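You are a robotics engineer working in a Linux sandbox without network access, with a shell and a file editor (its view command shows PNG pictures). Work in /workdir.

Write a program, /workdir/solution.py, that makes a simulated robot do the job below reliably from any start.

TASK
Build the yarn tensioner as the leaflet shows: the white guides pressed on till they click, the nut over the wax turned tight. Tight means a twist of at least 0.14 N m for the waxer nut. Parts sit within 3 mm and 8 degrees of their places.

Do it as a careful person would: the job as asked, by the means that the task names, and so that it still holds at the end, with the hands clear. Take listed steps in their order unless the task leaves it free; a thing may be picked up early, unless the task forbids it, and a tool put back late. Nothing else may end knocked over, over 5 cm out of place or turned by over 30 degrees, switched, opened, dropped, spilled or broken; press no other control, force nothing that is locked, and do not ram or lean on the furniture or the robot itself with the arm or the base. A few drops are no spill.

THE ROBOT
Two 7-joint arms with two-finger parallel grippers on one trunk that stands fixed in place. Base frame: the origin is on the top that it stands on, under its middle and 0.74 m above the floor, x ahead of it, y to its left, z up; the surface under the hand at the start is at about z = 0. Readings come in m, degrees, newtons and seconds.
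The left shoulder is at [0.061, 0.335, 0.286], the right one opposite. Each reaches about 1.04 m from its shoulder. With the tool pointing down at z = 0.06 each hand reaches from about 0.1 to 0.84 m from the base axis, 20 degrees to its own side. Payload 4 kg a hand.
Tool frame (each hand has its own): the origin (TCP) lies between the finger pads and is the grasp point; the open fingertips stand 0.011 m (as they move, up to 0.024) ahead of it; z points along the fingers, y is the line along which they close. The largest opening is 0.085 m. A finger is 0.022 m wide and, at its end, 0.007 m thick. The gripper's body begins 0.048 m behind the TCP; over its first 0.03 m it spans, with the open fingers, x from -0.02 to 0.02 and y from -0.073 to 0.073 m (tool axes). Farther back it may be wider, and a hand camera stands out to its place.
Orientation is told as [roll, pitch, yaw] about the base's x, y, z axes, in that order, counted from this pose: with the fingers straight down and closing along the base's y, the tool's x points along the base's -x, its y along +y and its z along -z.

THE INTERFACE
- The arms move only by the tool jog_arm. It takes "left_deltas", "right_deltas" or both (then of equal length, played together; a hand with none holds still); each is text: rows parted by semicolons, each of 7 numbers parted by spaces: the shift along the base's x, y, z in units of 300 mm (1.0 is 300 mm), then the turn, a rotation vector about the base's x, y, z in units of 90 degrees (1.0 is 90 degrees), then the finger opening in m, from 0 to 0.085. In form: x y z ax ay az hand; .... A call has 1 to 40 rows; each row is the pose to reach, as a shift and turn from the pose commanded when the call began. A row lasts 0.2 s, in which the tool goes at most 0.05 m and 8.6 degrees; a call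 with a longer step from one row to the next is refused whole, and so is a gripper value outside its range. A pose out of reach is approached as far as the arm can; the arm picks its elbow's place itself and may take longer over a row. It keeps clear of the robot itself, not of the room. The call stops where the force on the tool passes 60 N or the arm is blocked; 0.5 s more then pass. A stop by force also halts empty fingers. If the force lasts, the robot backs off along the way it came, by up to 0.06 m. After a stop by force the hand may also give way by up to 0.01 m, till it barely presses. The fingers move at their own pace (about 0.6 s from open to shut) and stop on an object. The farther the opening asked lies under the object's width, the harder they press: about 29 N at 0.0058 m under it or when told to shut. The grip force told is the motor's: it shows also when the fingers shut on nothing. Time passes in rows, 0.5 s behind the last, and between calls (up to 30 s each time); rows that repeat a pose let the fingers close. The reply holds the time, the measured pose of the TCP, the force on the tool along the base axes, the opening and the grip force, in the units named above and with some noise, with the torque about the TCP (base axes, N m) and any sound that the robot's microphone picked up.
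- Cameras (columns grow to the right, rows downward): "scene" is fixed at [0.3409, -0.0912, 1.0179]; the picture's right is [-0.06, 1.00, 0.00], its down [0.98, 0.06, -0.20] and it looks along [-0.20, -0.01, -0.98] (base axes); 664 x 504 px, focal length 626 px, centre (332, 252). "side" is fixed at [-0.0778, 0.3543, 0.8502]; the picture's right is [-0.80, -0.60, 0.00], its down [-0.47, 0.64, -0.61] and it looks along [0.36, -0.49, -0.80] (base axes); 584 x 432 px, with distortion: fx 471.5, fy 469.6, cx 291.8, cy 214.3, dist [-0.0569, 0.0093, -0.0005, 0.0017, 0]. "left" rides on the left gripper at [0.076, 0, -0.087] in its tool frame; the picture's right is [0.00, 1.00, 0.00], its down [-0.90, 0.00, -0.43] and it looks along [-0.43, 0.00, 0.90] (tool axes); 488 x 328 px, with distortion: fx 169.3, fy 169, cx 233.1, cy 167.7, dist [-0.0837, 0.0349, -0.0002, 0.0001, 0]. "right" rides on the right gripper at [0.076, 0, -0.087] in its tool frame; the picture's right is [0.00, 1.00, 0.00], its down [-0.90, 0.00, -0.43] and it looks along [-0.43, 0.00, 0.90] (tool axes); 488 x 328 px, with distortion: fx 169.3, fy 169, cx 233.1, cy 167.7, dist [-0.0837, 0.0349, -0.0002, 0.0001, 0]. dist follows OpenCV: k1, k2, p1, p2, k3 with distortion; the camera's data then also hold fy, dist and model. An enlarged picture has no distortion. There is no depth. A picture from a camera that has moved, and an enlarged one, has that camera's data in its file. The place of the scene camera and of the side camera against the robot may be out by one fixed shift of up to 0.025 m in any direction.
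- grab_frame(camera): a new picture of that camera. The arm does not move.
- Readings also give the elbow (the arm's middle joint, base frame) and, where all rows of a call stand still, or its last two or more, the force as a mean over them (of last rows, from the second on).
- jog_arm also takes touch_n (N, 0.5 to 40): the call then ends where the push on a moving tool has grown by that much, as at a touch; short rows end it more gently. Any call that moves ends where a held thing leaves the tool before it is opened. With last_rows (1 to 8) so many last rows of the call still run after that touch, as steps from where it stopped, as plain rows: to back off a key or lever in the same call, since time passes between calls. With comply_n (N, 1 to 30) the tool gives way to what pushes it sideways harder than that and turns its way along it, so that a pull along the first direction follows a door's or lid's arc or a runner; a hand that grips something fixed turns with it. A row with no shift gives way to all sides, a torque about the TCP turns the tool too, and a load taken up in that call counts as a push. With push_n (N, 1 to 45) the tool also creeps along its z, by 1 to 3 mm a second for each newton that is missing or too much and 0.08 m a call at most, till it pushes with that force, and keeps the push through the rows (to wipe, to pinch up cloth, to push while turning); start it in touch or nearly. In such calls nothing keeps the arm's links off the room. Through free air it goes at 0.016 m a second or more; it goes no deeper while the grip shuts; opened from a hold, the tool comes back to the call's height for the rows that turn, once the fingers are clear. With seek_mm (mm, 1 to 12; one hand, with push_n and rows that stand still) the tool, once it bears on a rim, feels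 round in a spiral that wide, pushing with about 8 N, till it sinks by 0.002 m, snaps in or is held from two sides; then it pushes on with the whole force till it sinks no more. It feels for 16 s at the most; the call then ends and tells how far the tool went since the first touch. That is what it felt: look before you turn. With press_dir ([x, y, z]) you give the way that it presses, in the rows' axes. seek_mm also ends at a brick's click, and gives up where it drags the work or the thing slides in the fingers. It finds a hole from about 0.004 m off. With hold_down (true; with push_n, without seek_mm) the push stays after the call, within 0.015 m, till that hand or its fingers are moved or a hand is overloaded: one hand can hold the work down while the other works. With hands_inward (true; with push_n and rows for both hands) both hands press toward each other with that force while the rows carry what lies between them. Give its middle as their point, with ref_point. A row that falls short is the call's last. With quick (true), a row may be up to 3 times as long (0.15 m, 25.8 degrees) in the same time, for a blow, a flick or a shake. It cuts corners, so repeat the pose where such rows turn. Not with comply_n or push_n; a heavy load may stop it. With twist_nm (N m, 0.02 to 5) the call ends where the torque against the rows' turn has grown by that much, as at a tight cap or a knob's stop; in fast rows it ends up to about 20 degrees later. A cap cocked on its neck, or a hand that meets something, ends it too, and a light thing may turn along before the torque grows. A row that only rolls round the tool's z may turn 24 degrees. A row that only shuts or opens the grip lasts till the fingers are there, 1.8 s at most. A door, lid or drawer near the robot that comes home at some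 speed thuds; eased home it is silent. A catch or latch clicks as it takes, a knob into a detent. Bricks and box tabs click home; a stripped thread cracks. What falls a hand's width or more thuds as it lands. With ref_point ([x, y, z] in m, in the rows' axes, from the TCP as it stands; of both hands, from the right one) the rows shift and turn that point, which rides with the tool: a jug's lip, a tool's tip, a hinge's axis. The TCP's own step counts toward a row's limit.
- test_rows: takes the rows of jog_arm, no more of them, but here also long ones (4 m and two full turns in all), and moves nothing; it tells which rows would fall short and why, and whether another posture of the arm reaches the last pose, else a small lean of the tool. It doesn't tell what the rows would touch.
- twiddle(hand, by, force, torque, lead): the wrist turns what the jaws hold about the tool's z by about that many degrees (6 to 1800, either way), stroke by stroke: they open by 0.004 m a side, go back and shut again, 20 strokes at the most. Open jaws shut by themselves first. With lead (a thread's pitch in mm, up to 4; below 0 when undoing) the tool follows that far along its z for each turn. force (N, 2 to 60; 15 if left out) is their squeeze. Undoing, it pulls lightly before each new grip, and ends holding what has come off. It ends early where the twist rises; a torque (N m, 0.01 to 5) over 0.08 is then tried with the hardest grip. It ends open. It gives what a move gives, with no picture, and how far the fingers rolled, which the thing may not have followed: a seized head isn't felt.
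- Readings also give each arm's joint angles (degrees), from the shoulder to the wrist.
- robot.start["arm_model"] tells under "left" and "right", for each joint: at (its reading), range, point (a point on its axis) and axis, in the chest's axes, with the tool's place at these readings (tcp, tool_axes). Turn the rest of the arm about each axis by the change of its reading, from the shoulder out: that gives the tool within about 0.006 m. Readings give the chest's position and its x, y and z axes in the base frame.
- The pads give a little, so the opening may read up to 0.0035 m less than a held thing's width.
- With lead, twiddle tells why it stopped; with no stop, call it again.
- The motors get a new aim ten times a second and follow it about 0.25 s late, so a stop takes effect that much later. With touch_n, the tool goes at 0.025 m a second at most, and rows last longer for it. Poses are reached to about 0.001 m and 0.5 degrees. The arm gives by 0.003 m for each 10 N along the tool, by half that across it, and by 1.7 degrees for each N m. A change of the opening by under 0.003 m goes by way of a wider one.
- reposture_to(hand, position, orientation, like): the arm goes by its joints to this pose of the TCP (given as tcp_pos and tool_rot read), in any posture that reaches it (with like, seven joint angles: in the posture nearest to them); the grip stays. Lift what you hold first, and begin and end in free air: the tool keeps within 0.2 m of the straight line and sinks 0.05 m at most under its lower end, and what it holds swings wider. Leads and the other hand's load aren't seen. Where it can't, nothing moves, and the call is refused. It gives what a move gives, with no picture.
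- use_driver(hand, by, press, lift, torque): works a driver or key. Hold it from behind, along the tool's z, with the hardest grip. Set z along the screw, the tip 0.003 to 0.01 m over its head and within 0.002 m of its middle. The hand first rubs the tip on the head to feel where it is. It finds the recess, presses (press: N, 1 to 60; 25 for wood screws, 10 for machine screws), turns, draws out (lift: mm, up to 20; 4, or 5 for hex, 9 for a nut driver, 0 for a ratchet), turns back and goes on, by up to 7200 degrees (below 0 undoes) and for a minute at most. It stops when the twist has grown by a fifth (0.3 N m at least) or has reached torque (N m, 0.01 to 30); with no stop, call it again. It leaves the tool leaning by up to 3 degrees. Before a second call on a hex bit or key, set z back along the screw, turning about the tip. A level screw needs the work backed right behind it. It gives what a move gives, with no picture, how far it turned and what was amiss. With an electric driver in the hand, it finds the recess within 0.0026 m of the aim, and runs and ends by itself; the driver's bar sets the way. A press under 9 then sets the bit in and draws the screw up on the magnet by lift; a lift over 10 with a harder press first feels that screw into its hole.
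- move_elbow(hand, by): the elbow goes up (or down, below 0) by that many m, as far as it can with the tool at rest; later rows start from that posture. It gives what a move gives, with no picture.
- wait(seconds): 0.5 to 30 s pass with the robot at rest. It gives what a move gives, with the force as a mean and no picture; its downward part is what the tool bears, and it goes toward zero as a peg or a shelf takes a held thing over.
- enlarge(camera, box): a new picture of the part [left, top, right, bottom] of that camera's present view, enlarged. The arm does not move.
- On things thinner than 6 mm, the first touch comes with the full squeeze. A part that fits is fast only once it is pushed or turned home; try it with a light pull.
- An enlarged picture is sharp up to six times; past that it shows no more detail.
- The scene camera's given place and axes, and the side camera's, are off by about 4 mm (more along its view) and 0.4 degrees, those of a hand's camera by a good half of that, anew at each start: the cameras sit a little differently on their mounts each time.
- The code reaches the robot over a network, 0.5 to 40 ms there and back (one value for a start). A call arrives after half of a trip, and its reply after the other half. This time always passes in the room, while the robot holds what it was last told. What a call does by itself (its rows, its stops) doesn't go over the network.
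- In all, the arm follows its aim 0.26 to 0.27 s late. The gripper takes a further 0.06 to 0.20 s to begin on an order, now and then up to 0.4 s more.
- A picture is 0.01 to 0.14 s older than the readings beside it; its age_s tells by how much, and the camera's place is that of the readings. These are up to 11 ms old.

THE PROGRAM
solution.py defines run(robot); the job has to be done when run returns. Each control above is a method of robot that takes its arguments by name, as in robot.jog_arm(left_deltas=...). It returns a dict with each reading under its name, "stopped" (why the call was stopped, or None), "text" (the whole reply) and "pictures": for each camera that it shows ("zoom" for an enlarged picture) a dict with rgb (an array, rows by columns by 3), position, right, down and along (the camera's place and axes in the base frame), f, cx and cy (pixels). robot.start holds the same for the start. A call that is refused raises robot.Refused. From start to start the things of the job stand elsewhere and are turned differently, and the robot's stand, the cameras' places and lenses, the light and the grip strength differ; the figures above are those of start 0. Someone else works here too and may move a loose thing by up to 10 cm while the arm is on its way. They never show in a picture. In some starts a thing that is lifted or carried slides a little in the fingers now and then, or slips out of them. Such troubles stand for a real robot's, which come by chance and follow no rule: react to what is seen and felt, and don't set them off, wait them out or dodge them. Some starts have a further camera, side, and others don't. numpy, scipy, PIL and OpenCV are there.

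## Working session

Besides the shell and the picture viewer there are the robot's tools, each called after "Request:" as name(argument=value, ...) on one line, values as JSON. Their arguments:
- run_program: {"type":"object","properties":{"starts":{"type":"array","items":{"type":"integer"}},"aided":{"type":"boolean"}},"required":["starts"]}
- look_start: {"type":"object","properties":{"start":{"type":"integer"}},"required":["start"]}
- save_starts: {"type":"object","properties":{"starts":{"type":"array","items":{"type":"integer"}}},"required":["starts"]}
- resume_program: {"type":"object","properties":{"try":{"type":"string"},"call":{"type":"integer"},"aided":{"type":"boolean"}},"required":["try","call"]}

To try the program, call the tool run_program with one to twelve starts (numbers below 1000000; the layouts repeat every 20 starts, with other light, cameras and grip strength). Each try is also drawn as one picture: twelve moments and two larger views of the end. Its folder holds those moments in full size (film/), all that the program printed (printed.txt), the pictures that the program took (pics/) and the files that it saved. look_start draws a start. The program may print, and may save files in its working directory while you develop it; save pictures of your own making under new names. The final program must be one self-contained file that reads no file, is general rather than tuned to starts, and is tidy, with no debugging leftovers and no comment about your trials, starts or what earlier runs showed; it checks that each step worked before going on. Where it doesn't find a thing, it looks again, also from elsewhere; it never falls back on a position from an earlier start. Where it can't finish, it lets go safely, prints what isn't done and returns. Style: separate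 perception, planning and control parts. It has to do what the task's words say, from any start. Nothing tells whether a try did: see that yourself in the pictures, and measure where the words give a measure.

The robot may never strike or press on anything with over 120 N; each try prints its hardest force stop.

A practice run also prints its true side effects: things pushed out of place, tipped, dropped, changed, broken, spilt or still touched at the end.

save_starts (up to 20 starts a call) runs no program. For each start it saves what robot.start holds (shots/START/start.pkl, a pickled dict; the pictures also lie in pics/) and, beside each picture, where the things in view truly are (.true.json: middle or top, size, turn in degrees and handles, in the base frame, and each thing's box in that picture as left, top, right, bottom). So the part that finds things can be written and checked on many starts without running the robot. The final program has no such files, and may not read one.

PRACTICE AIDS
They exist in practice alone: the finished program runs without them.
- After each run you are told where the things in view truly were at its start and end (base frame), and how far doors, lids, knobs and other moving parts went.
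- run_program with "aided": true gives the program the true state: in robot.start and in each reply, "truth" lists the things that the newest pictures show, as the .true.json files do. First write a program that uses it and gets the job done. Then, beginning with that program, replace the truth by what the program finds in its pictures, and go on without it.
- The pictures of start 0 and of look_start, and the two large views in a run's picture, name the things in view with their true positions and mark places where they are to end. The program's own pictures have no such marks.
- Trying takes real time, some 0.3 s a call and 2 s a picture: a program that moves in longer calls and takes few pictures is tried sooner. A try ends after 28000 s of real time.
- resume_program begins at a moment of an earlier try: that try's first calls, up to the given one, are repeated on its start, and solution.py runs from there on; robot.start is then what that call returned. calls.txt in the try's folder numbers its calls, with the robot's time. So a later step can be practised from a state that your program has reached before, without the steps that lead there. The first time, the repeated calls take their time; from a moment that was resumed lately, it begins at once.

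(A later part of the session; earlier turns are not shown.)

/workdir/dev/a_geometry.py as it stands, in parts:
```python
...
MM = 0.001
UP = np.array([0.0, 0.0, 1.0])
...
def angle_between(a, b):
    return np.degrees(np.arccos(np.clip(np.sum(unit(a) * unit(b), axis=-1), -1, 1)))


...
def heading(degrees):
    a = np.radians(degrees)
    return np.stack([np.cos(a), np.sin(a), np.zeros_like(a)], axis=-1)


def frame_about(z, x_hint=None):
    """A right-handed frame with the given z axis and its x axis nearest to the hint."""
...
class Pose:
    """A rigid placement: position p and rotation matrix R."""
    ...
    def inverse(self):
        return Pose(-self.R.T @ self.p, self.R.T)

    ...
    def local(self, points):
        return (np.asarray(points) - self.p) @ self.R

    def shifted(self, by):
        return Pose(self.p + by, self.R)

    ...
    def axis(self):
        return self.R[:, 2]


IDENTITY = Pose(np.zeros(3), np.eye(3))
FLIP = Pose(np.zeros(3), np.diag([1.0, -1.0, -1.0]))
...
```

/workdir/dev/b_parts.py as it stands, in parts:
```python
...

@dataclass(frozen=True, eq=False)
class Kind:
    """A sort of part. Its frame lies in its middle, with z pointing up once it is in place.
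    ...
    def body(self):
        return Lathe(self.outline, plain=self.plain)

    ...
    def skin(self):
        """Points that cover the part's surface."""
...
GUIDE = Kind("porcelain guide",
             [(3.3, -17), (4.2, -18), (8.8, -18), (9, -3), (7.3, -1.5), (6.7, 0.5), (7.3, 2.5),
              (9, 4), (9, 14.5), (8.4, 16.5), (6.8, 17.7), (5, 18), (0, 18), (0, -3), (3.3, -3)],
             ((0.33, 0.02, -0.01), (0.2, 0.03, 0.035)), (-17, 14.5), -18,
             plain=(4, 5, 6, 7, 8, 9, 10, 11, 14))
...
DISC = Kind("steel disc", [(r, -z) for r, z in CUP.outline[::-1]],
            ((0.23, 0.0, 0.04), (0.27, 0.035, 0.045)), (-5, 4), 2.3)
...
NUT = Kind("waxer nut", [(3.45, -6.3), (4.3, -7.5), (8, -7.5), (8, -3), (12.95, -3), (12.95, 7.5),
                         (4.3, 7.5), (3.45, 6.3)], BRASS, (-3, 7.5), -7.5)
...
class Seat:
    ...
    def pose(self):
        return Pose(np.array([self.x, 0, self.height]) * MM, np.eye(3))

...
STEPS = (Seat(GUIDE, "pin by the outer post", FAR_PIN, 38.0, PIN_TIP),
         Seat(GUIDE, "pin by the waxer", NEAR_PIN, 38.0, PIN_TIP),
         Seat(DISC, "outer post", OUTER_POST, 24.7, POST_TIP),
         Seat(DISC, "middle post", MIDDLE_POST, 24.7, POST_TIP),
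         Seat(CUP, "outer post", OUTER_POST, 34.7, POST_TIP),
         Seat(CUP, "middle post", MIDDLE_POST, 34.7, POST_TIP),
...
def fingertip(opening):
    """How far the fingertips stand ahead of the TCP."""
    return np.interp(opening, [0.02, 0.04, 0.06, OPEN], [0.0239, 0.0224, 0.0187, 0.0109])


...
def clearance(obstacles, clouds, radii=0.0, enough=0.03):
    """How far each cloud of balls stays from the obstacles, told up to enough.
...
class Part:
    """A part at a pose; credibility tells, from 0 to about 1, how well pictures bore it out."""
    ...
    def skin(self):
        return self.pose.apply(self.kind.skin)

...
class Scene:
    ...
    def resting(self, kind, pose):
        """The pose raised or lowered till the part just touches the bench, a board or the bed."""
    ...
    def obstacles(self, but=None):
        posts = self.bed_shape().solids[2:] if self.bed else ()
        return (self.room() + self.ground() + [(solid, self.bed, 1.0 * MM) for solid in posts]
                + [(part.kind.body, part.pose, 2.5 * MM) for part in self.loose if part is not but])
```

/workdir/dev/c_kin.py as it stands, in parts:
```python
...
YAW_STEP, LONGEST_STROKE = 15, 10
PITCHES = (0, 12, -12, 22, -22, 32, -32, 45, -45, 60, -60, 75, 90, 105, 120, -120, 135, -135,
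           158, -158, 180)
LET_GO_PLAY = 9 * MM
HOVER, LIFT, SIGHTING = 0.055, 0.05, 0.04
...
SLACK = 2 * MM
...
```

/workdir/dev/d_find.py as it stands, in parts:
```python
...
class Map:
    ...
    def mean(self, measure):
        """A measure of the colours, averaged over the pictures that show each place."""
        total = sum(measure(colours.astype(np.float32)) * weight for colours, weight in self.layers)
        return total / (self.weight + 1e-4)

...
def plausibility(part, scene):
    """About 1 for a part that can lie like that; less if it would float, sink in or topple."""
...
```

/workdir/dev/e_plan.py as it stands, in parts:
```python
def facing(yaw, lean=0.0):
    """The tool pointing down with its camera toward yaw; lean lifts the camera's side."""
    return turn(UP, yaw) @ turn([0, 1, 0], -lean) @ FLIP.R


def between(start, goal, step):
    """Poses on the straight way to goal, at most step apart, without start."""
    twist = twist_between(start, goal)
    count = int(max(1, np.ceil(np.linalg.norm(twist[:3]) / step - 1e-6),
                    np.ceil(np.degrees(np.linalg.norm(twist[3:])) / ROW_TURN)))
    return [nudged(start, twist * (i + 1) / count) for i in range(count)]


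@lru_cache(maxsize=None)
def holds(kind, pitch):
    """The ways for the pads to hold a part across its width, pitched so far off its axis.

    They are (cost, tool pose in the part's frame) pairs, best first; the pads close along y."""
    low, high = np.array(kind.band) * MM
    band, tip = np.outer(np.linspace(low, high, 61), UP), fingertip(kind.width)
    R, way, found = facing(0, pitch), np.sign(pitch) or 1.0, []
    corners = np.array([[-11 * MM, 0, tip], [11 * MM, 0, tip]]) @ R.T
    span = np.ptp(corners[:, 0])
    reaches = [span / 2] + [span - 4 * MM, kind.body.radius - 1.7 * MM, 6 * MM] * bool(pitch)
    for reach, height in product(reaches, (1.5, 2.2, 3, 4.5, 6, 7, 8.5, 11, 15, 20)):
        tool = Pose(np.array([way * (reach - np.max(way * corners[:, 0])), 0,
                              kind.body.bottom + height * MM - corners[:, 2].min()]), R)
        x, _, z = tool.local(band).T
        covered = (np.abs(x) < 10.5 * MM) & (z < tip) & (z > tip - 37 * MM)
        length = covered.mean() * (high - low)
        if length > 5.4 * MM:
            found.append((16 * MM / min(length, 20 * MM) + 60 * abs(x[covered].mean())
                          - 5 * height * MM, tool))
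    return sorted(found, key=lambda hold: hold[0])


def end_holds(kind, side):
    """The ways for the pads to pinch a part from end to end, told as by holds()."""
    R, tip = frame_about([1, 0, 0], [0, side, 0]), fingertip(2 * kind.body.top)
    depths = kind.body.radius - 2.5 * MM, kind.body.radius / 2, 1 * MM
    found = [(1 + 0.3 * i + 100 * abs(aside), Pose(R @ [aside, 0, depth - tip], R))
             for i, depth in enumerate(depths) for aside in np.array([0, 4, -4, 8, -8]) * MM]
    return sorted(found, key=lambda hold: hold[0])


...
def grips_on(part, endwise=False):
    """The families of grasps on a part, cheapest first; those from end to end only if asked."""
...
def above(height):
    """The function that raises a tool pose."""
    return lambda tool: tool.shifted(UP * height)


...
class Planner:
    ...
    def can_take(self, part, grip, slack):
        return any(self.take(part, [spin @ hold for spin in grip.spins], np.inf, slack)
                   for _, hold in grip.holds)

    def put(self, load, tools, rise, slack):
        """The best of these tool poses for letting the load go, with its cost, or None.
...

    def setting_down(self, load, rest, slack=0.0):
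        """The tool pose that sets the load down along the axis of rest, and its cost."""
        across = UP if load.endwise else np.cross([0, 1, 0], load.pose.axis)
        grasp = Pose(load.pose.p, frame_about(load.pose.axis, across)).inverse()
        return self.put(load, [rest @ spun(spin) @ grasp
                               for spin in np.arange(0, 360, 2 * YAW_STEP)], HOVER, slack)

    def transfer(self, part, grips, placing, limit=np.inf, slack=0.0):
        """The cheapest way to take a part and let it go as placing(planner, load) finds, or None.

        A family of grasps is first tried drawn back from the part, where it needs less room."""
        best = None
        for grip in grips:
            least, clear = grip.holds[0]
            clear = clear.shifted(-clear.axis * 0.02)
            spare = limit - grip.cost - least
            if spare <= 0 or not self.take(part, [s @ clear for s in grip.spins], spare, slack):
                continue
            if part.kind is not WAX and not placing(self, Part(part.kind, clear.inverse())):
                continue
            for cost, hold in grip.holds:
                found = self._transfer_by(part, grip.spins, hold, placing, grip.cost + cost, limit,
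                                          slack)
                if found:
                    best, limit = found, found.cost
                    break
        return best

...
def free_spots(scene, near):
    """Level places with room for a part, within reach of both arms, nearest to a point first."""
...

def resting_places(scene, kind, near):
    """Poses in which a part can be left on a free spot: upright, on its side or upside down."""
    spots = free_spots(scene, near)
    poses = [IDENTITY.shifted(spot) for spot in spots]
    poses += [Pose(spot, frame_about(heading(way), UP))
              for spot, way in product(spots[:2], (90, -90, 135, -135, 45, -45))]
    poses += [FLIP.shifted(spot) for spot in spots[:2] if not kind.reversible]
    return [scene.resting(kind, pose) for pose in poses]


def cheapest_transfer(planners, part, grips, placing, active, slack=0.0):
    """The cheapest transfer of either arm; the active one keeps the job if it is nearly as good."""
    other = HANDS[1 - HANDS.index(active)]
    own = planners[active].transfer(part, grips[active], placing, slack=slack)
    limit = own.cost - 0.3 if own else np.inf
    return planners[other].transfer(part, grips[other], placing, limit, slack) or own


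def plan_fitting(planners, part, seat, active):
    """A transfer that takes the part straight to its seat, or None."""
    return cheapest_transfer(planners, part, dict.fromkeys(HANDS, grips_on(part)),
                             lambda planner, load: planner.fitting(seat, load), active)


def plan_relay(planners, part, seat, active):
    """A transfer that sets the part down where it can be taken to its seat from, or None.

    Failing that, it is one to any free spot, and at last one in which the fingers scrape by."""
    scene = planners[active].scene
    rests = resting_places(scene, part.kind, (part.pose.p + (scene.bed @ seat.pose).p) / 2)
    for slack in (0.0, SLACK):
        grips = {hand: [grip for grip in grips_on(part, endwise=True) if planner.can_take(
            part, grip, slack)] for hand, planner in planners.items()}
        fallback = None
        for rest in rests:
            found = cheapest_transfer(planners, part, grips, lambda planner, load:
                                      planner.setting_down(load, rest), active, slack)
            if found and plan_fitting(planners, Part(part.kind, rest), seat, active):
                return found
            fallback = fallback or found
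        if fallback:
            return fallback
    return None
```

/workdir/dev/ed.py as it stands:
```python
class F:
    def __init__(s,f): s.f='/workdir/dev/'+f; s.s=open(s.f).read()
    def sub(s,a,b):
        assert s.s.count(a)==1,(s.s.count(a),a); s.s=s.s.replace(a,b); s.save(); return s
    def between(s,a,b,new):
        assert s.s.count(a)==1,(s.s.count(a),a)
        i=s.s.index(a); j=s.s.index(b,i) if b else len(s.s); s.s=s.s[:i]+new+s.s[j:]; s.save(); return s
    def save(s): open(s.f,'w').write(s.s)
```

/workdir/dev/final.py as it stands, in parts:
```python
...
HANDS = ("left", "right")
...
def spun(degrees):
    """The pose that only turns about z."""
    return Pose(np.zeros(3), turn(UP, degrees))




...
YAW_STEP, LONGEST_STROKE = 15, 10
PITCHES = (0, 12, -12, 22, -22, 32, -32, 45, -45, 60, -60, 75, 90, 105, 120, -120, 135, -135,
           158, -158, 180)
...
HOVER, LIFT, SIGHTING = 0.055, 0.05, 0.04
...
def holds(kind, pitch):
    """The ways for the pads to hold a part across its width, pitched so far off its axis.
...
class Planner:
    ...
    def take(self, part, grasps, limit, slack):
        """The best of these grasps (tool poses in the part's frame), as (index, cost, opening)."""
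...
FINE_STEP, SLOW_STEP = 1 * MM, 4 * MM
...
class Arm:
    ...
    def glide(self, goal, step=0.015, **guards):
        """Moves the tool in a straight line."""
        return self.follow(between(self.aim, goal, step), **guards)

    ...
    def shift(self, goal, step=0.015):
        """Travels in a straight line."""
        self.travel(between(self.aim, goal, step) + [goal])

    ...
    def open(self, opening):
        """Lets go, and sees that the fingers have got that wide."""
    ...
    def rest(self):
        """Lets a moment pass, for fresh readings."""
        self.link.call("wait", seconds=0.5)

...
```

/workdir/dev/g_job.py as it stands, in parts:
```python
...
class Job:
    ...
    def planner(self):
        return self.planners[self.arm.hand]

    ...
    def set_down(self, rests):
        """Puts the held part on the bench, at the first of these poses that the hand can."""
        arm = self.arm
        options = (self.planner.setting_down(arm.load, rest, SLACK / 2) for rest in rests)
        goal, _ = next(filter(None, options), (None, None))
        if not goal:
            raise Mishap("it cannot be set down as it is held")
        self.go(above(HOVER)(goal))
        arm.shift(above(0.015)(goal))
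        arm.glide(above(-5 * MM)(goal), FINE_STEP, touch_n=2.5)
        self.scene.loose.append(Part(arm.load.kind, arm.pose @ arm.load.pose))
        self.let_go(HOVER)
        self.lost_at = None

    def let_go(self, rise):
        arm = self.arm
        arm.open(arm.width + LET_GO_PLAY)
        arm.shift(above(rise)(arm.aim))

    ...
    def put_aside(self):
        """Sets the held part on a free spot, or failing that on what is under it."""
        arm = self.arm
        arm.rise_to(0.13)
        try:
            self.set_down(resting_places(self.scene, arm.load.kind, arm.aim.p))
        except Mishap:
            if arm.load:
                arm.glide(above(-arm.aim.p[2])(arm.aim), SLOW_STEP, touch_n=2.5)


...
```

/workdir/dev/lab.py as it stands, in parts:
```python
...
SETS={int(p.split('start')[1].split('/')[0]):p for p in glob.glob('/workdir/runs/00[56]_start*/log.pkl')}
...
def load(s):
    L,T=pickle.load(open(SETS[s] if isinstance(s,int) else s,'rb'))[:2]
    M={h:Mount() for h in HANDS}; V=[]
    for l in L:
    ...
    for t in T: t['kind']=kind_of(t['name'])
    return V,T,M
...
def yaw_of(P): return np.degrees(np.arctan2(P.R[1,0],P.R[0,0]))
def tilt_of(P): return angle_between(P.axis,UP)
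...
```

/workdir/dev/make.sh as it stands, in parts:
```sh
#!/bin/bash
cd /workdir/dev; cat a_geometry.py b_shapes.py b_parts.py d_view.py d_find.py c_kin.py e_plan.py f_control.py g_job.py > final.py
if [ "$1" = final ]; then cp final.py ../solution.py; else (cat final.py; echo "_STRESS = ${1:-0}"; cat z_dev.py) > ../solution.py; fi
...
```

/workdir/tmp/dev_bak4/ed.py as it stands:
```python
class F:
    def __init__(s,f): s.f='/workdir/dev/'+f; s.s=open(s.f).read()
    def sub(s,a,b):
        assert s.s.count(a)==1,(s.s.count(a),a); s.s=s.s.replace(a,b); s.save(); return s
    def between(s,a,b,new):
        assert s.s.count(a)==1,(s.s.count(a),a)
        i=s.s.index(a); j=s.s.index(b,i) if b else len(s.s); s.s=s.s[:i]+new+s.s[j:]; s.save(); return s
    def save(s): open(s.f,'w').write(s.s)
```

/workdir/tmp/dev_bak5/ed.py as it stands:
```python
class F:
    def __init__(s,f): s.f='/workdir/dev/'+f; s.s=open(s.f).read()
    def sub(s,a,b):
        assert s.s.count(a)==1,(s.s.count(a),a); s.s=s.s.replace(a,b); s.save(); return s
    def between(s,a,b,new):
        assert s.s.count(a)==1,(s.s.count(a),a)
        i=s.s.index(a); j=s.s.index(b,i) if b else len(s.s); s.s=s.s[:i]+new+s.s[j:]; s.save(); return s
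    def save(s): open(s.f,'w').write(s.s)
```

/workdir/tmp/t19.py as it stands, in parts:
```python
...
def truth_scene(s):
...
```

```bash
cd /workdir; ps aux | grep t65 | head -3; cat tmp/o1.txt; cat > tmp/t66.py <<'E'
__name__='x'
exec(open('tmp/t19.py').read())
for k in (DISC,NUT):
  for p in PITCHES:
    print(NK[k],p,[(round(c,1),(t.p[[0,2]]*1e3).round().astype(int).tolist()) for c,t in holds(k,p)][:5],len(holds(k,p)))
E
python tmp/t66.py
```

```text
agent     7601  0.0  0.0   4320  2596 ?        S    07:39   0:00 grep t65
disc 0 [(np.float64(2.2), [0, 19]), (np.float64(2.3), [0, 20]), (np.float64(2.7), [0, 20])] 3
disc 12 [(np.float64(2.8), [3, 21]), (np.float64(2.8), [2, 21]), (np.float64(3.1), [3, 21]), (np.float64(3.1), [2, 21])] 4
disc -12 [(np.float64(2.8), [-3, 21]), (np.float64(2.8), [-2, 21]), (np.float64(3.1), [-3, 21]), (np.float64(3.1), [-2, 21])] 4
disc 22 [(np.float64(2.8), [0, 21]), (np.float64(3.0), [-2, 21]), (np.float64(3.2), [0, 22])] 3
disc -22 [(np.float64(2.8), [0, 21]), (np.float64(3.0), [2, 21]), (np.float64(3.2), [0, 22])] 3
disc 32 [(np.float64(2.7), [-3, 21]), (np.float64(3.0), [-3, 22]), (np.float64(3.3), [-3, 23])] 3
disc -32 [(np.float64(2.7), [3, 21]), (np.float64(3.0), [3, 22]), (np.float64(3.3), [3, 23])] 3
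disc 45 [] 0
disc -45 [] 0
disc 60 [] 0
disc -60 [] 0
disc 75 [(np.float64(2.7), [-18, 13]), (np.float64(3.0), [-18, 14]), (np.float64(3.4), [-18, 14])] 3
disc 90 [(np.float64(2.7), [-4, 8]), (np.float64(2.7), [-16, 8]), (np.float64(3.0), [-4, 8]), (np.float64(3.0), [-16, 8]), (np.float64(3.4), [-4, 9])] 6
disc 105 [(np.float64(2.0), [-6, 1]), (np.float64(2.0), [-6, 2]), (np.float64(2.1), [-6, 3]), (np.float64(2.2), [-6, 4]), (np.float64(2.2), [-18, 1])] 16
disc 120 [(np.float64(1.8), [-7, -4]), (np.float64(1.8), [-7, -4]), (np.float64(1.8), [-7, -5]), (np.float64(1.9), [-7, -2]), (np.float64(1.9), [-7, -1])] 24
disc -120 [(np.float64(1.8), [7, -4]), (np.float64(1.8), [7, -4]), (np.float64(1.8), [7, -5]), (np.float64(1.9), [7, -2]), (np.float64(1.9), [7, -1])] 24
disc 135 [(np.float64(1.8), [-5, -6]), (np.float64(1.8), [-5, -5]), (np.float64(1.8), [-5, -7]), (np.float64(1.8), [-12, -12]), (np.float64(1.8), [-12, -11])] 32
disc -135 [(np.float64(1.8), [5, -6]), (np.float64(1.8), [5, -5]), (np.float64(1.8), [5, -7]), (np.float64(1.8), [12, -12]), (np.float64(1.8), [12, -11])] 32
disc 158 [(np.float64(1.7), [0, -2]), (np.float64(1.7), [-2, -7]), (np.float64(1.8), [-2, -2]), (np.float64(1.8), [0, -7]), (np.float64(1.8), [-2, -11])] 37
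disc -158 [(np.float64(1.7), [0, -2]), (np.float64(1.7), [2, -7]), (np.float64(1.8), [2, -2]), (np.float64(1.8), [0, -7]), (np.float64(1.8), [2, -11])] 37
disc 180 [(np.float64(1.7), [0, -7]), (np.float64(1.7), [0, -12]), (np.float64(1.7), [0, -16]), (np.float64(1.9), [0, -19]), (np.float64(2.0), [-5, -7])] 24
nut 0 [(np.float64(1.5), [0, 19]), (np.float64(1.5), [0, 18]), (np.float64(1.5), [0, 17]), (np.float64(1.5), [0, 20]), (np.float64(1.8), [0, 22])] 7
nut 12 [(np.float64(1.5), [-4, 20]), (np.float64(1.6), [-4, 19]), (np.float64(1.6), [-5, 20]), (np.float64(1.6), [-5, 19]), (np.float64(1.6), [-4, 21])] 24
nut -12 [(np.float64(1.5), [4, 20]), (np.float64(1.6), [4, 19]), (np.float64(1.6), [5, 20]), (np.float64(1.6), [5, 19]), (np.float64(1.6), [4, 21])] 24
nut 22 [(np.float64(1.7), [-8, 20]), (np.float64(1.8), [-3, 20]), (np.float64(1.8), [-8, 21]), (np.float64(1.8), [-3, 21]), (np.float64(1.8), [-3, 21])] 17
nut -22 [(np.float64(1.7), [8, 20]), (np.float64(1.8), [3, 20]), (np.float64(1.8), [8, 21]), (np.float64(1.8), [3, 21]), (np.float64(1.8), [3, 21])] 17
nut 32 [(np.float64(1.7), [-7, 20]), (np.float64(1.8), [-7, 20]), (np.float64(1.8), [-11, 20]), (np.float64(1.9), [-7, 21]), (np.float64(2.0), [-11, 20])] 14
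nut -32 [(np.float64(1.7), [7, 20]), (np.float64(1.8), [7, 20]), (np.float64(1.8), [11, 20]), (np.float64(1.9), [7, 21]), (np.float64(2.0), [11, 20])] 14
nut 45 [(np.float64(1.8), [-13, 18]), (np.float64(1.8), [-13, 18]), (np.float64(1.9), [-13, 19]), (np.float64(2.0), [-13, 19]), (np.float64(2.2), [-13, 20])] 9
nut -45 [(np.float64(1.8), [13, 18]), (np.float64(1.8), [13, 18]), (np.float64(1.9), [13, 19]), (np.float64(2.0), [13, 19]), (np.float64(2.2), [13, 20])] 9
nut 60 [(np.float64(1.8), [-15, 15]), (np.float64(1.8), [-15, 16]), (np.float64(1.8), [-15, 17]), (np.float64(2.0), [-15, 18]), (np.float64(2.3), [-15, 20])] 9
nut -60 [(np.float64(1.8), [15, 15]), (np.float64(1.8), [15, 16]), (np.float64(1.8), [15, 17]), (np.float64(2.0), [15, 18]), (np.float64(2.3), [15, 20])] 9
nut 75 [(np.float64(1.7), [-20, 11]), (np.float64(1.7), [-20, 11]), (np.float64(1.8), [-20, 12]), (np.float64(1.8), [-14, 11]), (np.float64(1.8), [-14, 11])] 13
nut 90 [(np.float64(1.7), [-17, 5]), (np.float64(1.7), [-12, 5]), (np.float64(1.7), [-17, 6]), (np.float64(1.7), [-12, 6]), (np.float64(1.8), [-12, 7])] 14
nut 105 [(np.float64(1.5), [-14, -1]), (np.float64(1.6), [-14, -1]), (np.float64(1.6), [-14, 0]), (np.float64(1.6), [-20, -1]), (np.float64(1.6), [-20, -1])] 26
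nut 120 [(np.float64(1.5), [-15, -7]), (np.float64(1.6), [-15, -5]), (np.float64(1.6), [-15, -8]), (np.float64(1.6), [-19, -7]), (np.float64(1.6), [-15, -4])] 33
nut -120 [(np.float64(1.5), [15, -7]), (np.float64(1.6), [15, -5]), (np.float64(1.6), [15, -8]), (np.float64(1.6), [19, -7]), (np.float64(1.6), [15, -4])] 33
nut 135 [(np.float64(1.5), [-13, -10]), (np.float64(1.5), [-13, -10]), (np.float64(1.5), [-13, -12]), (np.float64(1.5), [-13, -9]), (np.float64(1.6), [-13, -12])] 33
nut -135 [(np.float64(1.5), [13, -10]), (np.float64(1.5), [13, -10]), (np.float64(1.5), [13, -12]), (np.float64(1.5), [13, -9]), (np.float64(1.6), [13, -12])] 33
nut 158 [(np.float64(1.4), [-3, -5]), (np.float64(1.5), [-8, -14]), (np.float64(1.6), [-3, -10]), (np.float64(1.6), [-9, -14]), (np.float64(1.6), [-8, -10])] 23
nut -158 [(np.float64(1.4), [3, -5]), (np.float64(1.5), [8, -14]), (np.float64(1.6), [3, -10]), (np.float64(1.6), [9, -14]), (np.float64(1.6), [8, -10])] 23
nut 180 [(np.float64(1.4), [0, -11]), (np.float64(1.4), [0, -11]), (np.float64(1.5), [0, -16]), (np.float64(1.5), [0, -16]), (np.float64(1.7), [-5, -11])] 12
```

```bash
cd /workdir; python - <<'E'
import sys; sys.path.insert(0,'dev')
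from ed import F
f=F('c_kin.py')
f.between("PITCHES = (","LET_GO_PLAY","""PITCHES = (0, 12, -12, 22, -22, 32, -32, 45, -45, 60, -60, 75, 90, 105, 120, -120, 135, -135,
           148, -148, 158, -158, 180)
""")
f=F('e_plan.py')
f.between("@lru_cache(maxsize=None)\ndef holds(","def end_holds",'''@lru_cache(maxsize=None)
def holds(kind, pitch):
    """The ways for the pads to hold a part across its width, pitched so far off its axis.

    They are (cost, tool pose in the part's frame) pairs, best first; the pads close along y and
    stop short of the part's far end. If nothing else does, their corners serve."""
    low, high = np.array(kind.band) * MM
    band, tip = np.outer(np.linspace(low, high, 61), UP), fingertip(kind.width)
    R, way, down = facing(0, pitch), np.sign(pitch) or 1.0, -1 if abs(pitch) <= 90 else 1
    corners = np.array([[-11 * MM, 0, tip], [11 * MM, 0, tip]]) @ R.T
    span, (ahead, _, deep) = np.ptp(corners[:, 0]), np.max(corners * [way, 0, down], axis=0)
    usual = [span / 2] + [span - 4 * MM, kind.body.radius - 1.7 * MM, 6 * MM] * bool(pitch)
    for reaches in (usual, [span]):
        found = []
        for reach, short in product(reaches, (1.5, 2.2, 3, 4.5, 6, 7, 8.5, 11, 15, 20)):
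            tool = Pose(np.array([way * (reach - ahead), 0,
                                  down * (kind.body.top - short * MM - deep)]), R)
            x, _, z = tool.local(band).T
            covered = (np.abs(x) < 10.5 * MM) & (z < tip) & (z > tip - 37 * MM)
            length = covered.mean() * (high - low)
            if length > 5.4 * MM:
                found.append((16 * MM / min(length, 20 * MM) + 60 * abs(x[covered].mean())
                              - 5 * short * MM, tool))
        if found:
            break
    return sorted(found, key=lambda hold: hold[0])


''')
f.between("def resting_places(","def cheapest_transfer",'''def resting_places(scene, kind, near):
    """Poses in which a part can be left on a free spot: upright, on its side, upside down."""
    spots = free_spots(scene, near)
    stances = ([IDENTITY.shifted(spot) for spot in spots],
               [Pose(spot, frame_about(heading(way), UP))
                for spot, way in product(spots[:3], (90, -90, 135, -135, 45, -45, 180))],
               [FLIP.shifted(spot) for spot in spots if not kind.reversible])
    return [[scene.resting(kind, pose) for pose in poses] for poses in stances]


''')
f.between("def plan_relay(",None,'''def plan_moving(planners, part, choices, active, slack=0.0):
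    """A transfer that sets the part down by the first of the choices that can be had, or None.

    A choice is a list of resting poses and a test that the one to be used must pass."""
    grips = {hand: [grip for grip in grips_on(part, endwise=True) if planner.can_take(
        part, grip, slack)] for hand, planner in planners.items()}
    for rests, test in choices:
        def placing(planner, load):
            options = ((planner.setting_down(load, rest), rest) for rest in rests)
            return next((found for found, rest in options if found and test(rest)), None)

        if found := cheapest_transfer(planners, part, grips, placing, active, slack):
            return found
    return None


def plan_relay(planners, part, seat, active):
    """A transfer that sets the part down where it can be taken to its seat from, or None.

    A part that is upside down is first put on its side. Failing that, the transfer is one to any
    free spot, and at last one in which the fingers scrape by."""
    scene = planners[active].scene
    upright, on_side, upside_down = resting_places(
        scene, part.kind, (part.pose.p + (scene.bed @ seat.pose).p) / 2)

    @lru_cache(maxsize=None)
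    def fits(rest):
        return plan_fitting(planners, Part(part.kind, rest), seat, active)

    @lru_cache(maxsize=None)
    def stands_up(rest):
        others = [other for other in upright if np.linalg.norm(other.p - rest.p) > 0.05]
        return plan_moving(planners, Part(part.kind, rest), [(others, fits)], active)

    choices = [(upright, fits), (on_side, stands_up), (on_side, fits),
               (upright, bool), (upside_down, bool), (on_side, bool)]
    return (plan_moving(planners, part, choices, active)
            or plan_moving(planners, part, choices, active, SLACK))
''')
f=F('g_job.py')
f.sub("self.set_down(resting_places(self.scene, arm.load.kind, arm.aim.p))","self.set_down(sum(resting_places(self.scene, arm.load.kind, arm.aim.p), []))")
E
sed -n 25,75p dev/a_geometry.py; cat > tmp/t67.py <<'E'
"""offline: awkwardly lying parts -> chain of relays.  usage: seed0 n"""
__name__='x'
exec(open('tmp/t19.py').read())
del SETS; SETS={}
def random_case(seed):
    rng=np.random.default_rng(seed); s=seed%20
    sc,pl=truth_scene(s); i=int(rng.choice([0,1,2,3,4,5,2,4,6,7,8,9,10,10])); seat=STEPS[i]; k=seat.kind
    for q in STEPS[:i+1]:
        c=[p for p in sc.loose if p.kind is q.kind]
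        if c: sc.loose.remove(c[0])
    sc.built=list(STEPS[:i])
    stance=rng.choice(['flip','flip','side']) if not k.reversible else 'side'
    if k is GUIDE: stance=rng.choice(['flip','side'])
    while True:
        p=(sc.bed@seat.pose).p*[1,1,0]+np.r_[rng.normal(0,.11,2),0]
        P=sc.resting(k,Pose(p,FLIP.R if stance=='flip' else frame_about(heading(rng.random()*360),UP)))
        part=Part(k,P)
        if p[0]>.08 and clearance(sc.obstacles(),part.skin[None])[0]>-2*MM and plausibility(part,sc)>.85: break
    sc.loose.append(part); return sc,pl,seat,part,stance
for seed in range(int(sys.argv[1]),int(sys.argv[1])+int(sys.argv[2])):
    sc,pl,seat,part,stance=random_case(seed); active='right'; out=[f'{seed} {NK[seat.kind]} {stance} {(part.pose.p*1e3).round()}']
    for n in range(5):
        t1=time.time(); tr=plan_fitting(pl,part,seat,active)
        if tr: out.append(f'FIT {tr.hand[0]} p{angle_between(tr.load.pose.inverse().axis,-UP):.0f} c{tr.cost:.1f} {time.time()-t1:.0f}s'); break
        tr=plan_relay(pl,part,seat,active)
        if not tr: out.append(f'FAIL {time.time()-t1:.0f}s'); break
        active=tr.hand; P=tr.goal@tr.load.pose
        out.append(f"{tr.hand[0]}{'E' if tr.load.endwise else ''} p{angle_between(tr.load.pose.inverse().axis,-UP):.0f} t{angle_between((part.pose@tr.grasp).axis,-UP):.0f}/{angle_between(tr.goal.axis,-UP):.0f}->{tilt_of(P):.0f} {time.time()-t1:.0f}s")
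        sc.loose.remove(part); part=Part(seat.kind,Pose(P.p,frame_about(P.axis,UP if abs(P.axis[2])<.9 else None))); sc.loose.append(part)
    else: out.append('LOOP')
    print(' | '.join(out),flush=True)
E
export OMP_NUM_THREADS=1; timeout 500 python tmp/t67.py 0 12; cat tmp/o1.txt
```

```text
UP = np.array([0.0, 0.0, 1.0])
TOOL_DOWN = np.diag([-1.0, 1.0, -1.0])
HANDS = ("left", "right")


def unit(v):
    v = np.asarray(v, float)
    return v / np.maximum(np.linalg.norm(v, axis=-1, keepdims=True), 1e-12)


def turn(axis, degrees):
    """Rotation matrix (or a stack of them) about an axis."""
    return Rotation.from_rotvec(np.multiply.outer(np.radians(degrees), unit(axis))).as_matrix()


def turn_between(a, b):
    """The smallest rotation that takes direction a to direction b."""
    axis = np.cross(a, b)
    if np.linalg.norm(axis) < 1e-9:
        axis = frame_about(a)[:, 0]
    return turn(axis, angle_between(a, b))


def angle_between(a, b):
    return np.degrees(np.arccos(np.clip(np.sum(unit(a) * unit(b), axis=-1), -1, 1)))


def turn_size(a, b):
    """The angle of the rotation between two orientations."""
    return np.degrees(Rotation.from_matrix(a @ np.swapaxes(b, -1, -2)).magnitude())


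def heading(degrees):
    a = np.radians(degrees)
    return np.stack([np.cos(a), np.sin(a), np.zeros_like(a)], axis=-1)


def frame_about(z, x_hint=None):
    """A right-handed frame with the given z axis and its x axis nearest to the hint."""
    z = unit(z)
    if x_hint is None:
        x_hint = np.eye(3)[np.argmin(np.abs(z))]
    y = unit(np.cross(z, x_hint))
    return np.column_stack([np.cross(y, z), y, z])


@dataclass(frozen=True)
class Pose:
    """A rigid placement: position p and rotation matrix R."""
    p: np.ndarray
    R: np.ndarray
0 cover side [ 321. -219.   17.] | FIT l p60 c7.3 6s
011_start20 leaf 8 boards [3, 7] bed 3 1 [0] [0.37, 0.68] loose 11 min 0.49 miss []Traceback (most recent call last):
  File "/workdir/tmp/t67.py", line 25, in <module>
    tr=plan_relay(pl,part,seat,active)
  File "e_plan", line 501, in plan_relay
  File "e_plan", line 476, in plan_moving
  File "e_plan", line 454, in cheapest_transfer
  File "e_plan", line 278, in transfer
  File "e_plan", line 474, in placing
  File "e_plan", line 474, in <genexpr>
  File "<string>", line 23, in __hash__
TypeError: unhashable type: 'numpy.ndarray'
```

```bash
cd /workdir; python - <<'E'
import sys; sys.path.insert(0,'dev')
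from ed import F
F('a_geometry.py').sub("@dataclass(frozen=True)\nclass Pose","@dataclass(frozen=True, eq=False)\nclass Pose")
E
export OMP_NUM_THREADS=1; timeout 560 python tmp/t67.py 1 12; cat tmp/o1.txt
```

```text
1 disc flip [435.  88.   5.] | r p135 t45/45->90 22s | r p60 t30/60->0 8s | FIT l p0 c2.3 1s
2 cover side [133. -90.  17.] | FIT l p60 c7.0 4s
3 cover side [ 272. -119.   17.] | r p75 t21/15->90 18s | FIT l p45 c5.8 2s
4 wax side [ 134. -150.   19.] | l p60 t30/60->0 42s | FIT r p0 c1.1 1s
5 blue side [190. -77.  11.] | FIT l p60 c5.3 3s
6 disc flip [ 431. -485.   14.] | r p135 t45/45->90 8s | FIT l p60 c7.5 2s
7 nut flip [ 244. -343.    7.] | r p148 t32/32->180 62s | r p135 t45/45->180 45s | r p135 t45/45->180 143s | r p135 t45/45->180 63s | r p135 t45/45->180 125s | LOOP
011_start20 leaf 8 boards [3, 7] bed 3 1 [0] [0.37, 0.68] loose 11 min 0.49 miss []
011_start22 leaf 2 boards [1, 2] bed 3 1 [0] [0.66, 0.41] loose 11 min 0.42 miss []
011_start26 leaf 5 boards [4, 2] bed 2 0 [0] [0.69, 0.4, 0.18, 0.25] loose 11 min 0.57 miss []
011_start27 leaf 4 boards [0, 3] bed 4 1 [0] [0.64, 0.41] loose 11 min 0.41 miss []
011_start29 leaf 7 boards [1, 0] bed 1 0 [0] [0.37, 0.7] loose 11 min 0.65 miss []
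011_start30 leaf 1 boards [2, 3] bed 3 1 [0] [0.31, 0.48] loose 11 min 0.36 miss []
011_start31 leaf 2 boards [4, 0] bed 5 1 [0] [0.45, 0.3] loose 10 min 0.32 miss ['cup']
011_start33 leaf 0 boards [2, 3] bed 6 0 [0] [0.35, 0.58] loose 11 min 0.36 miss []
```

```bash
cd /workdir; cat > tmp/t68.py <<'E'
src=open('tmp/t67.py').read().split('for seed in')[0]
exec(src)
sc,pl,seat,part,stance=random_case(7)
sc.loose.remove(part); part=Part(NUT,sc.resting(NUT,FLIP.shifted([.3,-.05,0]))); sc.loose.append(part)
up,side,down=resting_places(sc,NUT,part.pose.p)
print([(r.p*1e3).round() for r in up])
for pitch in (120,-120,135,-135,148,-148):
  for c,h in holds(NUT,pitch):
    load=Part(NUT,h.inverse()); row=[]
    for hand in HANDS:
        g=[g for g in grips_on(part) if g.holds is holds(NUT,pitch)][0]
        row.append((bool(pl[hand].take(part,[s@h for s in g.spins],np.inf,0)),sum(bool(pl[hand].setting_down(load,r)) for r in side[:7])))
    print(pitch,round(c,2),(h.p*1e3).round(1),row)
import cProfile,pstats
pr=cProfile.Profile(); pr.enable(); tr=plan_relay(pl,part,seat,'right'); pr.disable()
pstats.Stats(pr).sort_stats('cumtime').print_stats(28)
E
export OMP_NUM_THREADS=1; timeout 560 python tmp/t68.py | cut -c1-150
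```

```text
[array([375.,   0.,   7.]), array([200., -25.,   7.]), array([400., -75.,   7.]), array([300.,  75.,  16.]), array([375.,  75.,  16.])]
120 2.34 [-14.6   0.  -15.3] [(False, 3), (False, 3)]
120 2.53 [-14.6   0.  -16. ] [(False, 3), (False, 3)]
120 2.82 [-14.6   0.  -16.8] [(False, 3), (False, 3)]
-120 2.34 [ 14.6   0.  -15.3] [(True, 3), (False, 3)]
-120 2.53 [ 14.6   0.  -16. ] [(True, 3), (False, 3)]
-120 2.82 [ 14.6   0.  -16.8] [(True, 3), (False, 3)]
135 2.38 [ -8.8   0.  -18.4] [(True, 0), (True, 0)]
135 2.57 [ -8.8   0.  -19.1] [(True, 0), (True, 0)]
135 2.85 [ -8.8   0.  -19.9] [(True, 0), (True, 0)]
-135 2.38 [  8.8   0.  -18.4] [(True, 0), (False, 0)]
-135 2.57 [  8.8   0.  -19.1] [(True, 0), (False, 0)]
-135 2.85 [  8.8   0.  -19.9] [(True, 0), (False, 0)]
148 2.71 [ -7.1   0.  -19.7] [(True, 0), (True, 0)]
148 3.01 [ -7.1   0.  -20.4] [(True, 0), (True, 0)]
-148 2.71 [  7.1   0.  -19.7] [(True, 0), (False, 0)]
-148 3.01 [  7.1   0.  -20.4] [(True, 0), (False, 0)]
         21663775 function calls (21603610 primitive calls) in 117.572 seconds

   Ordered by: cumulative time
   List reduced from 281 to 28 due to restriction <28>

   ncalls  tottime  percall  cumtime  percall filename:lineno(function)
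        1    0.000    0.000  118.135  118.135 e_plan:481(plan_relay)
      7/1    0.002    0.000  118.093  118.093 e_plan:465(plan_moving)
     19/5    0.000    0.000  112.839   22.568 e_plan:451(cheapest_transfer)
    38/10    0.036    0.001  112.839   11.284 e_plan:267(transfer)
   113/65    0.001    0.000  105.669    1.626 e_plan:472(placing)
  1190/65    0.003    0.000  105.669    1.626 {built-in method builtins.next}
   127/72    0.002    0.000  105.669    1.468 e_plan:474(<genexpr>)
     8207    0.832    0.000   90.231    0.011 e_plan:172(_ranked)
     3552    0.608    0.000   86.679    0.024 e_plan:188(take)
        6    0.001    0.000   75.673   12.612 e_plan:494(stands_up)
     4904    1.224    0.000   74.385    0.015 e_plan:154(room_for)
    23169    8.997    0.000   60.981    0.003 b_parts:173(clearance)
        8    0.000    0.000   52.318    6.540 e_plan:490(fits)
        8    0.000    0.000   52.318    6.540 e_plan:459(plan_fitting)
      322    0.027    0.000   43.243    0.134 e_plan:288(_transfer_by)
      346    0.002    0.000   38.288    0.111 e_plan:210(can_take)
  478/379    0.004    0.000   38.286    0.101 {built-in method builtins.any}
     3181    0.146    0.000   38.283    0.012 e_plan:211(<genexpr>)
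    17856    0.131    0.000   28.482    0.002 e_plan:144(joints)
    17856    4.580    0.000   28.352    0.002 c_kin:55(inverse)
    12876    0.920    0.000   23.726    0.002 e_plan:147(strain)
    68781    3.169    0.000   18.001    0.000 c_kin:40(_chain)
   344438    8.151    0.000   17.850    0.000 b_shapes:13(distance)
   460373   16.412    0.000   16.412    0.000 b_shapes:59(distance)
   229663    6.481    0.000   15.434    0.000 a_geometry:35(turn)
  2033691   13.795    0.000   13.795    0.000 {method 'reduce' of 'numpy.ufunc' objects}
     1190    0.004    0.000   13.502    0.011 e_plan:473(<genexpr>)
```

```bash
cd /workdir; cat > tmp/t68.py <<'E'
src=open('tmp/t67.py').read().split('for seed in')[0]
exec(src)
sc,pl,seat,part,stance=random_case(7)
sc.loose.remove(part); part=Part(NUT,sc.resting(NUT,FLIP.shifted([.3,-.05,0]))); sc.loose.append(part)
print(sc.bed.p,yaw_of(sc.bed),[(NK[p.kind],p.pose.p) for p in sc.loose],(sc.bed@seat.pose).p)
up,side,down=resting_places(sc,NUT,part.pose.p)
for r in up+side[:7]:
    t=time.time(); tr=plan_fitting(pl,Part(NUT,r),seat,'right'); print(r.p,r.axis,tr and (tr.hand,tr.cost),time.time()-t)
E
export OMP_NUM_THREADS=1; timeout 560 python tmp/t68.py | cut -c1-150; sed -n 1,130p dev/b_shapes.py | head -90; sed -n 26,60p dev/c_kin.py
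```

```text
[ 0.23 -0.2   0.  ] 173.0 [('nut', array([ 0.3 , -0.05,  0.01]))] [ 0.17 -0.19  0.06]
[0.38 0.   0.01] [0. 0. 1.] ('left', np.float64(4.073361386071574)) 17.128713846206665
[ 0.2  -0.02  0.01] [0. 0. 1.] ('left', np.float64(4.073361386071574)) 10.505719900131226
[ 0.4  -0.07  0.01] [0. 0. 1.] ('left', np.float64(4.173361386071573)) 10.290452480316162
[0.3  0.08 0.02] [0. 0. 1.] ('left', np.float64(4.073361386071574)) 13.20854663848877
[0.38 0.08 0.02] [0. 0. 1.] ('left', np.float64(4.073361386071574)) 12.831132650375366
[0.38 0.   0.01] [0. 1. 0.] None 2.702077627182007
[0.38 0.   0.01] [ 0. -1.  0.] ('left', np.float64(10.048670736801776)) 2.965071439743042
[0.38 0.   0.01] [-0.71  0.71  0.  ] ('right', np.float64(7.094449222278282)) 2.8456006050109863
[0.38 0.   0.01] [-0.71 -0.71  0.  ] ('right', np.float64(8.046628757979075)) 2.8310904502868652
[0.38 0.   0.01] [0.71 0.71 0.  ] ('left', np.float64(10.048670736801776)) 3.4411871433258057
[0.38 0.   0.01] [ 0.71 -0.71  0.  ] ('right', np.float64(7.0984848124621)) 2.913484573364258
[0.38 0.   0.01] [-1.  0.  0.] None 3.1798863410949707


class Block:
    """A box along its frame's axes, given by its x, y and z ranges in mm.

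    crispness tells how much its edges count in a fit."""

    def __init__(self, x, y, z, crispness=1.0):
        self.crispness = crispness
        self.low, self.high = np.sort(np.array([x, y, z], float) * MM).T
        self.middle, self.half = (self.low + self.high) / 2, (self.high - self.low) / 2

    def distance(self, points):
        out = np.abs(points - self.middle) - self.half
        return np.linalg.norm(np.maximum(out, 0), axis=-1) + np.minimum(out.max(axis=-1), 0)

    def hides(self, points, eye, grown=-0.1 * MM):
        """Whether the box, grown a little, stands between each point and the eye."""
        ray = eye - points + 1e-12
        a, b = (self.low - grown - points) / ray, (self.high + grown - points) / ray
        enter, leave = np.minimum(a, b).max(axis=-1), np.maximum(a, b).min(axis=-1)
        return (enter < leave) & (leave > 0) & (enter < 1) & (self.half.min() + grown > 0)

    def edges(self, eye, spacing):
        """Points on the box's edges, their directions and the length that each stands for."""
        for along in np.flatnonzero(self.half > 0):
            count = int(np.ceil(2 * self.half[along] / spacing))
            steps = (np.arange(count) + 0.5) / count * 2 - 1
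            signs = [[0] if i == along or self.half[i] == 0 else [-1, 1] for i in range(3)]
            for corner in product(*signs):
                points = self.middle + self.half * (corner + np.outer(steps, np.eye(3)[along]))
                yield (points, np.tile(np.eye(3)[along], (count, 1)),
                       self.crispness * 2 * self.half[along] / count)

    def skin(self, spacing):
        """Points that cover the box's surface."""
        lines = [np.linspace(a, b, int(np.ceil((b - a) / spacing)) + 1)
                 for a, b in zip(self.low, self.high)]
        points = np.stack(np.meshgrid(*lines), axis=-1).reshape(-1, 3)
        return points[self.distance(points) > -1e-9]


class Lathe:
    """A turned solid about an upright axis at x, from its (radius, height) outline in mm.

    The outline runs from the bottom's middle outward, up, and back in. Its corners show as lines
    in a picture, except for the plain ones, which show only against the background."""
    CELL = 0.2 * MM

    def __init__(self, outline, x=0.0, plain=()):
        self.outline, self.at = np.array(outline, float) * MM, np.array([x * MM, 0.0, 0.0])
        self.plain = plain
        self.radius = self.outline[:, 0].max()
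        self.bottom, self.top = self.outline[:, 1].min(), self.outline[:, 1].max()
        cells = np.round((self.outline - [0, self.bottom]) / self.CELL).astype(np.int32)
        self.section = cv2.fillPoly(np.zeros(cells.max(axis=0)[::-1] + 2, np.uint8), [cells], 1)
        self.section = cv2.erode(np.pad(self.section, ((1, 1), (0, 0))), np.ones((3, 3), np.uint8))

    def distance(self, points):
        """Distance from the cylinder that just holds the solid."""
        local = points - self.at
        side = np.hypot(local[..., 0], local[..., 1]) - self.radius
        end = np.maximum(local[..., 2] - self.top, self.bottom - local[..., 2])
        return np.hypot(np.maximum(side, 0), np.maximum(end, 0)) + np.minimum(
            np.maximum(side, end), 0)

    def hides(self, points, eye):
        """Whether the solid stands between each point and the eye."""
        middle = self.at + UP * (self.bottom + self.top) / 2
        size = np.hypot(self.radius, (self.top - self.bottom) / 2)
        ray, hidden = unit(eye - points), np.zeros(len(points), bool)
        nearest = np.sum((middle - points) * ray, axis=1)
        near = np.linalg.norm(points + ray * nearest[:, None] - middle, axis=1) < size
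        steps = np.maximum(nearest[near, None] + np.arange(-size, size, 0.7 * MM), 0)
        x, y, z = np.moveaxis(points[near, None] - self.at + steps[..., None] * ray[near, None],
                              -1, 0)
        rows = np.clip((z - self.bottom) / self.CELL + 1.5, 0, self.section.shape[0] - 1)
        columns = np.minimum(np.hypot(x, y) / self.CELL + 0.5, self.section.shape[1] - 1)
        hidden[near] = self.section[rows.astype(int), columns.astype(int)].any(axis=1)
        return hidden

    def edges(self, eye, spacing):
        """Points on the creases and on the silhouette, as for a block."""
        eye = eye - self.at
        off, bearing = max(np.hypot(*eye[:2]), 1e-6), np.degrees(np.arctan2(eye[1], eye[0]))
        runs = np.roll(self.outline, -1, axis=0) - self.outline
        normals = unit(runs[:, ::-1] * [1, -1])
        for i, (radius, z) in enumerate(self.outline):
            if radius == 0:
                continue
        placed, points, axes = Pose(np.array(chest, float), np.eye(3)), [], []
        for point, axis, reading in zip(model["point"], model["axis"], model["at"]):
            points.append(placed.apply(point))
            axes.append(placed.R @ axis)
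            R = turn(axis, -reading)
            placed = placed @ Pose(point - R @ point, R)
        heights = [points[1][2], points[3][2], points[5][2], placed.apply(model["tcp"])[2]]
        self.upper, self.fore, self.hand = np.diff(heights)
        self.shoulder = np.array([*points[0][:2], heights[0]])
        self.sign = np.sign([axis[1] + axis[2] for axis in axes])
        self.limits = np.array(model["range"], float)
        self.limits[4] = -90, 90  # Beyond this, inverse() turns the wrist over.
        self.flange = placed.R @ np.array(model["tool_axes"]).T

    @staticmethod
    def _chain(angles):
        R = np.eye(3)
        for i, angle in enumerate(angles):
            R = R @ turn([0, 1, 0] if i % 2 else UP, angle)
        return R

    def forward(self, joints):
        """Elbow, wrist, tool position and tool rotation for rows of joint angles."""
        a = (np.atleast_2d(joints) * self.sign).T
        elbow = self.shoulder + self.upper * self._chain(a[:2])[:, :, 2]
        wrist = elbow + self.fore * self._chain(a[:4])[:, :, 2]
        R = self._chain(a)
        return elbow, wrist, wrist + self.hand * R[:, :, 2], R @ self.flange

    def inverse(self, p, R, swivel=0.0):
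        """Joint angles with the elbow up, swung out by swivel; NaN where out of reach."""
        p, R = np.reshape(p, (-1, 3)), np.reshape(R, (-1, 3, 3))
        span = p - self.hand * R[:, :, 2] - self.shoulder
        length, along = np.linalg.norm(span, axis=1), unit(span)
        bend = (length ** 2 - self.upper ** 2 - self.fore ** 2) / (2 * self.upper * self.fore)
```

```bash
cd /workdir; python - <<'E'
import sys; sys.path.insert(0,'dev')
from ed import F
f=F('e_plan.py')
f.between("    def setting_down(","    def transfer(",'''    def setting_down(self, load, rest, slack=0.0):
        """The tool pose that holds the load just over rest, along its axis, and its cost."""
        across = UP if load.endwise else np.cross([0, 1, 0], load.pose.axis)
        grasp = Pose(load.pose.p, frame_about(load.pose.axis, across)).inverse()
        return self.put(load, [above(SLACK)(rest @ spun(spin) @ grasp)
                               for spin in np.arange(0, 360, 2 * YAW_STEP)], HOVER, slack)

''')
f.sub("choices = [(upright, fits), (on_side, stands_up), (on_side, fits),","choices = [(upright, fits), (on_side, stands_up), (on_side, fits),")
f=F('g_job.py')
f.sub('''        arm.shift(above(0.015)(goal))
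        arm.glide(above(-5 * MM)(goal), FINE_STEP, touch_n=2.5)''','''        arm.shift(above(0.011)(goal))
        arm.glide(above(-9 * MM)(goal), FINE_STEP, touch_n=2.5)''')
E
sed -i 's/active=tr.hand; P=tr.goal@tr.load.pose/active=tr.hand; P=sc.resting(seat.kind,tr.goal@tr.load.pose)/' tmp/t67.py
export OMP_NUM_THREADS=1; timeout 570 python tmp/t67.py 7 10; tail -n +9 tmp/o1.txt
```

```text
7 nut flip [ 244. -343.    7.] | r p148 t32/32->180 87s | r p135 t45/45->180 64s | r p135 t45/45->180 129s | r p135 t45/45->180 60s | r p135 t45/45->180 134s | LOOP
8 wax side [350.  88.  27.] | FIT l p60 c8.1 68s
9 cup side [ 322. -195.   20.] | r p60 t30/30->90 15s | r p45 t45/45->0 10s | FIT r p0 c2.0 1s
011_start35 leaf 4 boards [5, 1] bed 5 1 [0] [0.65, 0.39] loose 11 min 0.51 miss []
011_start36 leaf 1 boards [2, 2] bed 2 0 [0] [0.34, 0.59] loose 11 min 0.42 miss []
011_start37 leaf 3 boards [3, 0] bed 3 0 [0] [0.34, 0.67] loose 11 min 0.54 miss []
011_start38 leaf 4 boards [0, 0] bed 1 0 [0] [0.69, 0.36] loose 11 min 0.54 miss []
013_start41 leaf 6 boards [3, 3] bed 3 0 [0] [0.38, 0.59] loose 11 min 0.44 miss []
013_start43 leaf 4 boards [0, 4] bed 1 1 [0] [0.33, 0.53, 0.19, 0.27] loose 10 min 0.38 miss ['cup']
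013_start44 leaf 5 boards [1, 2] bed 2 0 [0] [0.39, 0.66] loose 11 min 0.43 miss []
013_start45 leaf 4 boards [1, 1] bed 4 0 [0] [0.34, 0.59] loose 11 min 0.43 miss []
013_start48 leaf 3 boards [3, 2] bed 4 0 [0] [0.57, 0.35] loose 11 min 0.45 miss []
```

```bash
cd /workdir; cat > tmp/t68.py <<'E'
src=open('tmp/t67.py').read().split('for seed in')[0]
exec(src)
sc,pl,seat,part,stance=random_case(7)
sc.loose.remove(part); part=Part(NUT,sc.resting(NUT,FLIP.shifted([.375,0,0]))); sc.loose.append(part)
up,side,down=resting_places(sc,NUT,(part.pose.p + (sc.bed @ seat.pose).p) / 2)
print([(r.p*1e3).round() for r in up])
for pitch in (120,-120,135,-135,148,-148):
  for c,h in holds(NUT,pitch)[:1]:
    load=Part(NUT,h.inverse()); row=[]
    for hand in HANDS:
        g=[g for g in grips_on(part) if g.holds is holds(NUT,pitch)][0]
        clear=h.shifted(-h.axis*.02)
        row.append((bool(pl[hand].take(part,[s@h for s in g.spins],np.inf,0)),''.join(str(int(bool(pl[hand].setting_down(load,r)))) for r in side[:14]),''.join(str(int(bool(pl[hand].setting_down(Part(NUT,clear.inverse()),r)))) for r in side[:14])))
    print(pitch,round(c,2),(h.p*1e3).round(1),row)
E
export OMP_NUM_THREADS=1; timeout 560 python tmp/t68.py | cut -c1-190
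```

```text
[array([275., -25.,   7.]), array([225., -75.,   7.]), array([325., -75.,   7.]), array([275.,  75.,  16.]), array([ 400., -100.,    7.])]
120 2.34 [-14.6   0.  -15.3] [(False, '01011000101111', '11111011111011'), (False, '00000000000000', '11110111111011')]
-120 2.34 [ 14.6   0.  -15.3] [(False, '10111010011001', '11111011111001'), (False, '01110110111001', '11110111111011')]
135 2.38 [ -8.8   0.  -18.4] [(True, '00000000000000', '00011010001001'), (True, '00000000000000', '10100010111011')]
-135 2.38 [  8.8   0.  -18.4] [(True, '00000000000000', '00110010001001'), (True, '00000000000000', '01110110101011')]
148 2.71 [ -7.1   0.  -19.7] [(True, '00000000000000', '00000000000000'), (True, '00000000000000', '00000000000000')]
-148 2.71 [  7.1   0.  -19.7] [(True, '00000000000000', '00000000000000'), (True, '00000000000000', '00000000000000')]
```

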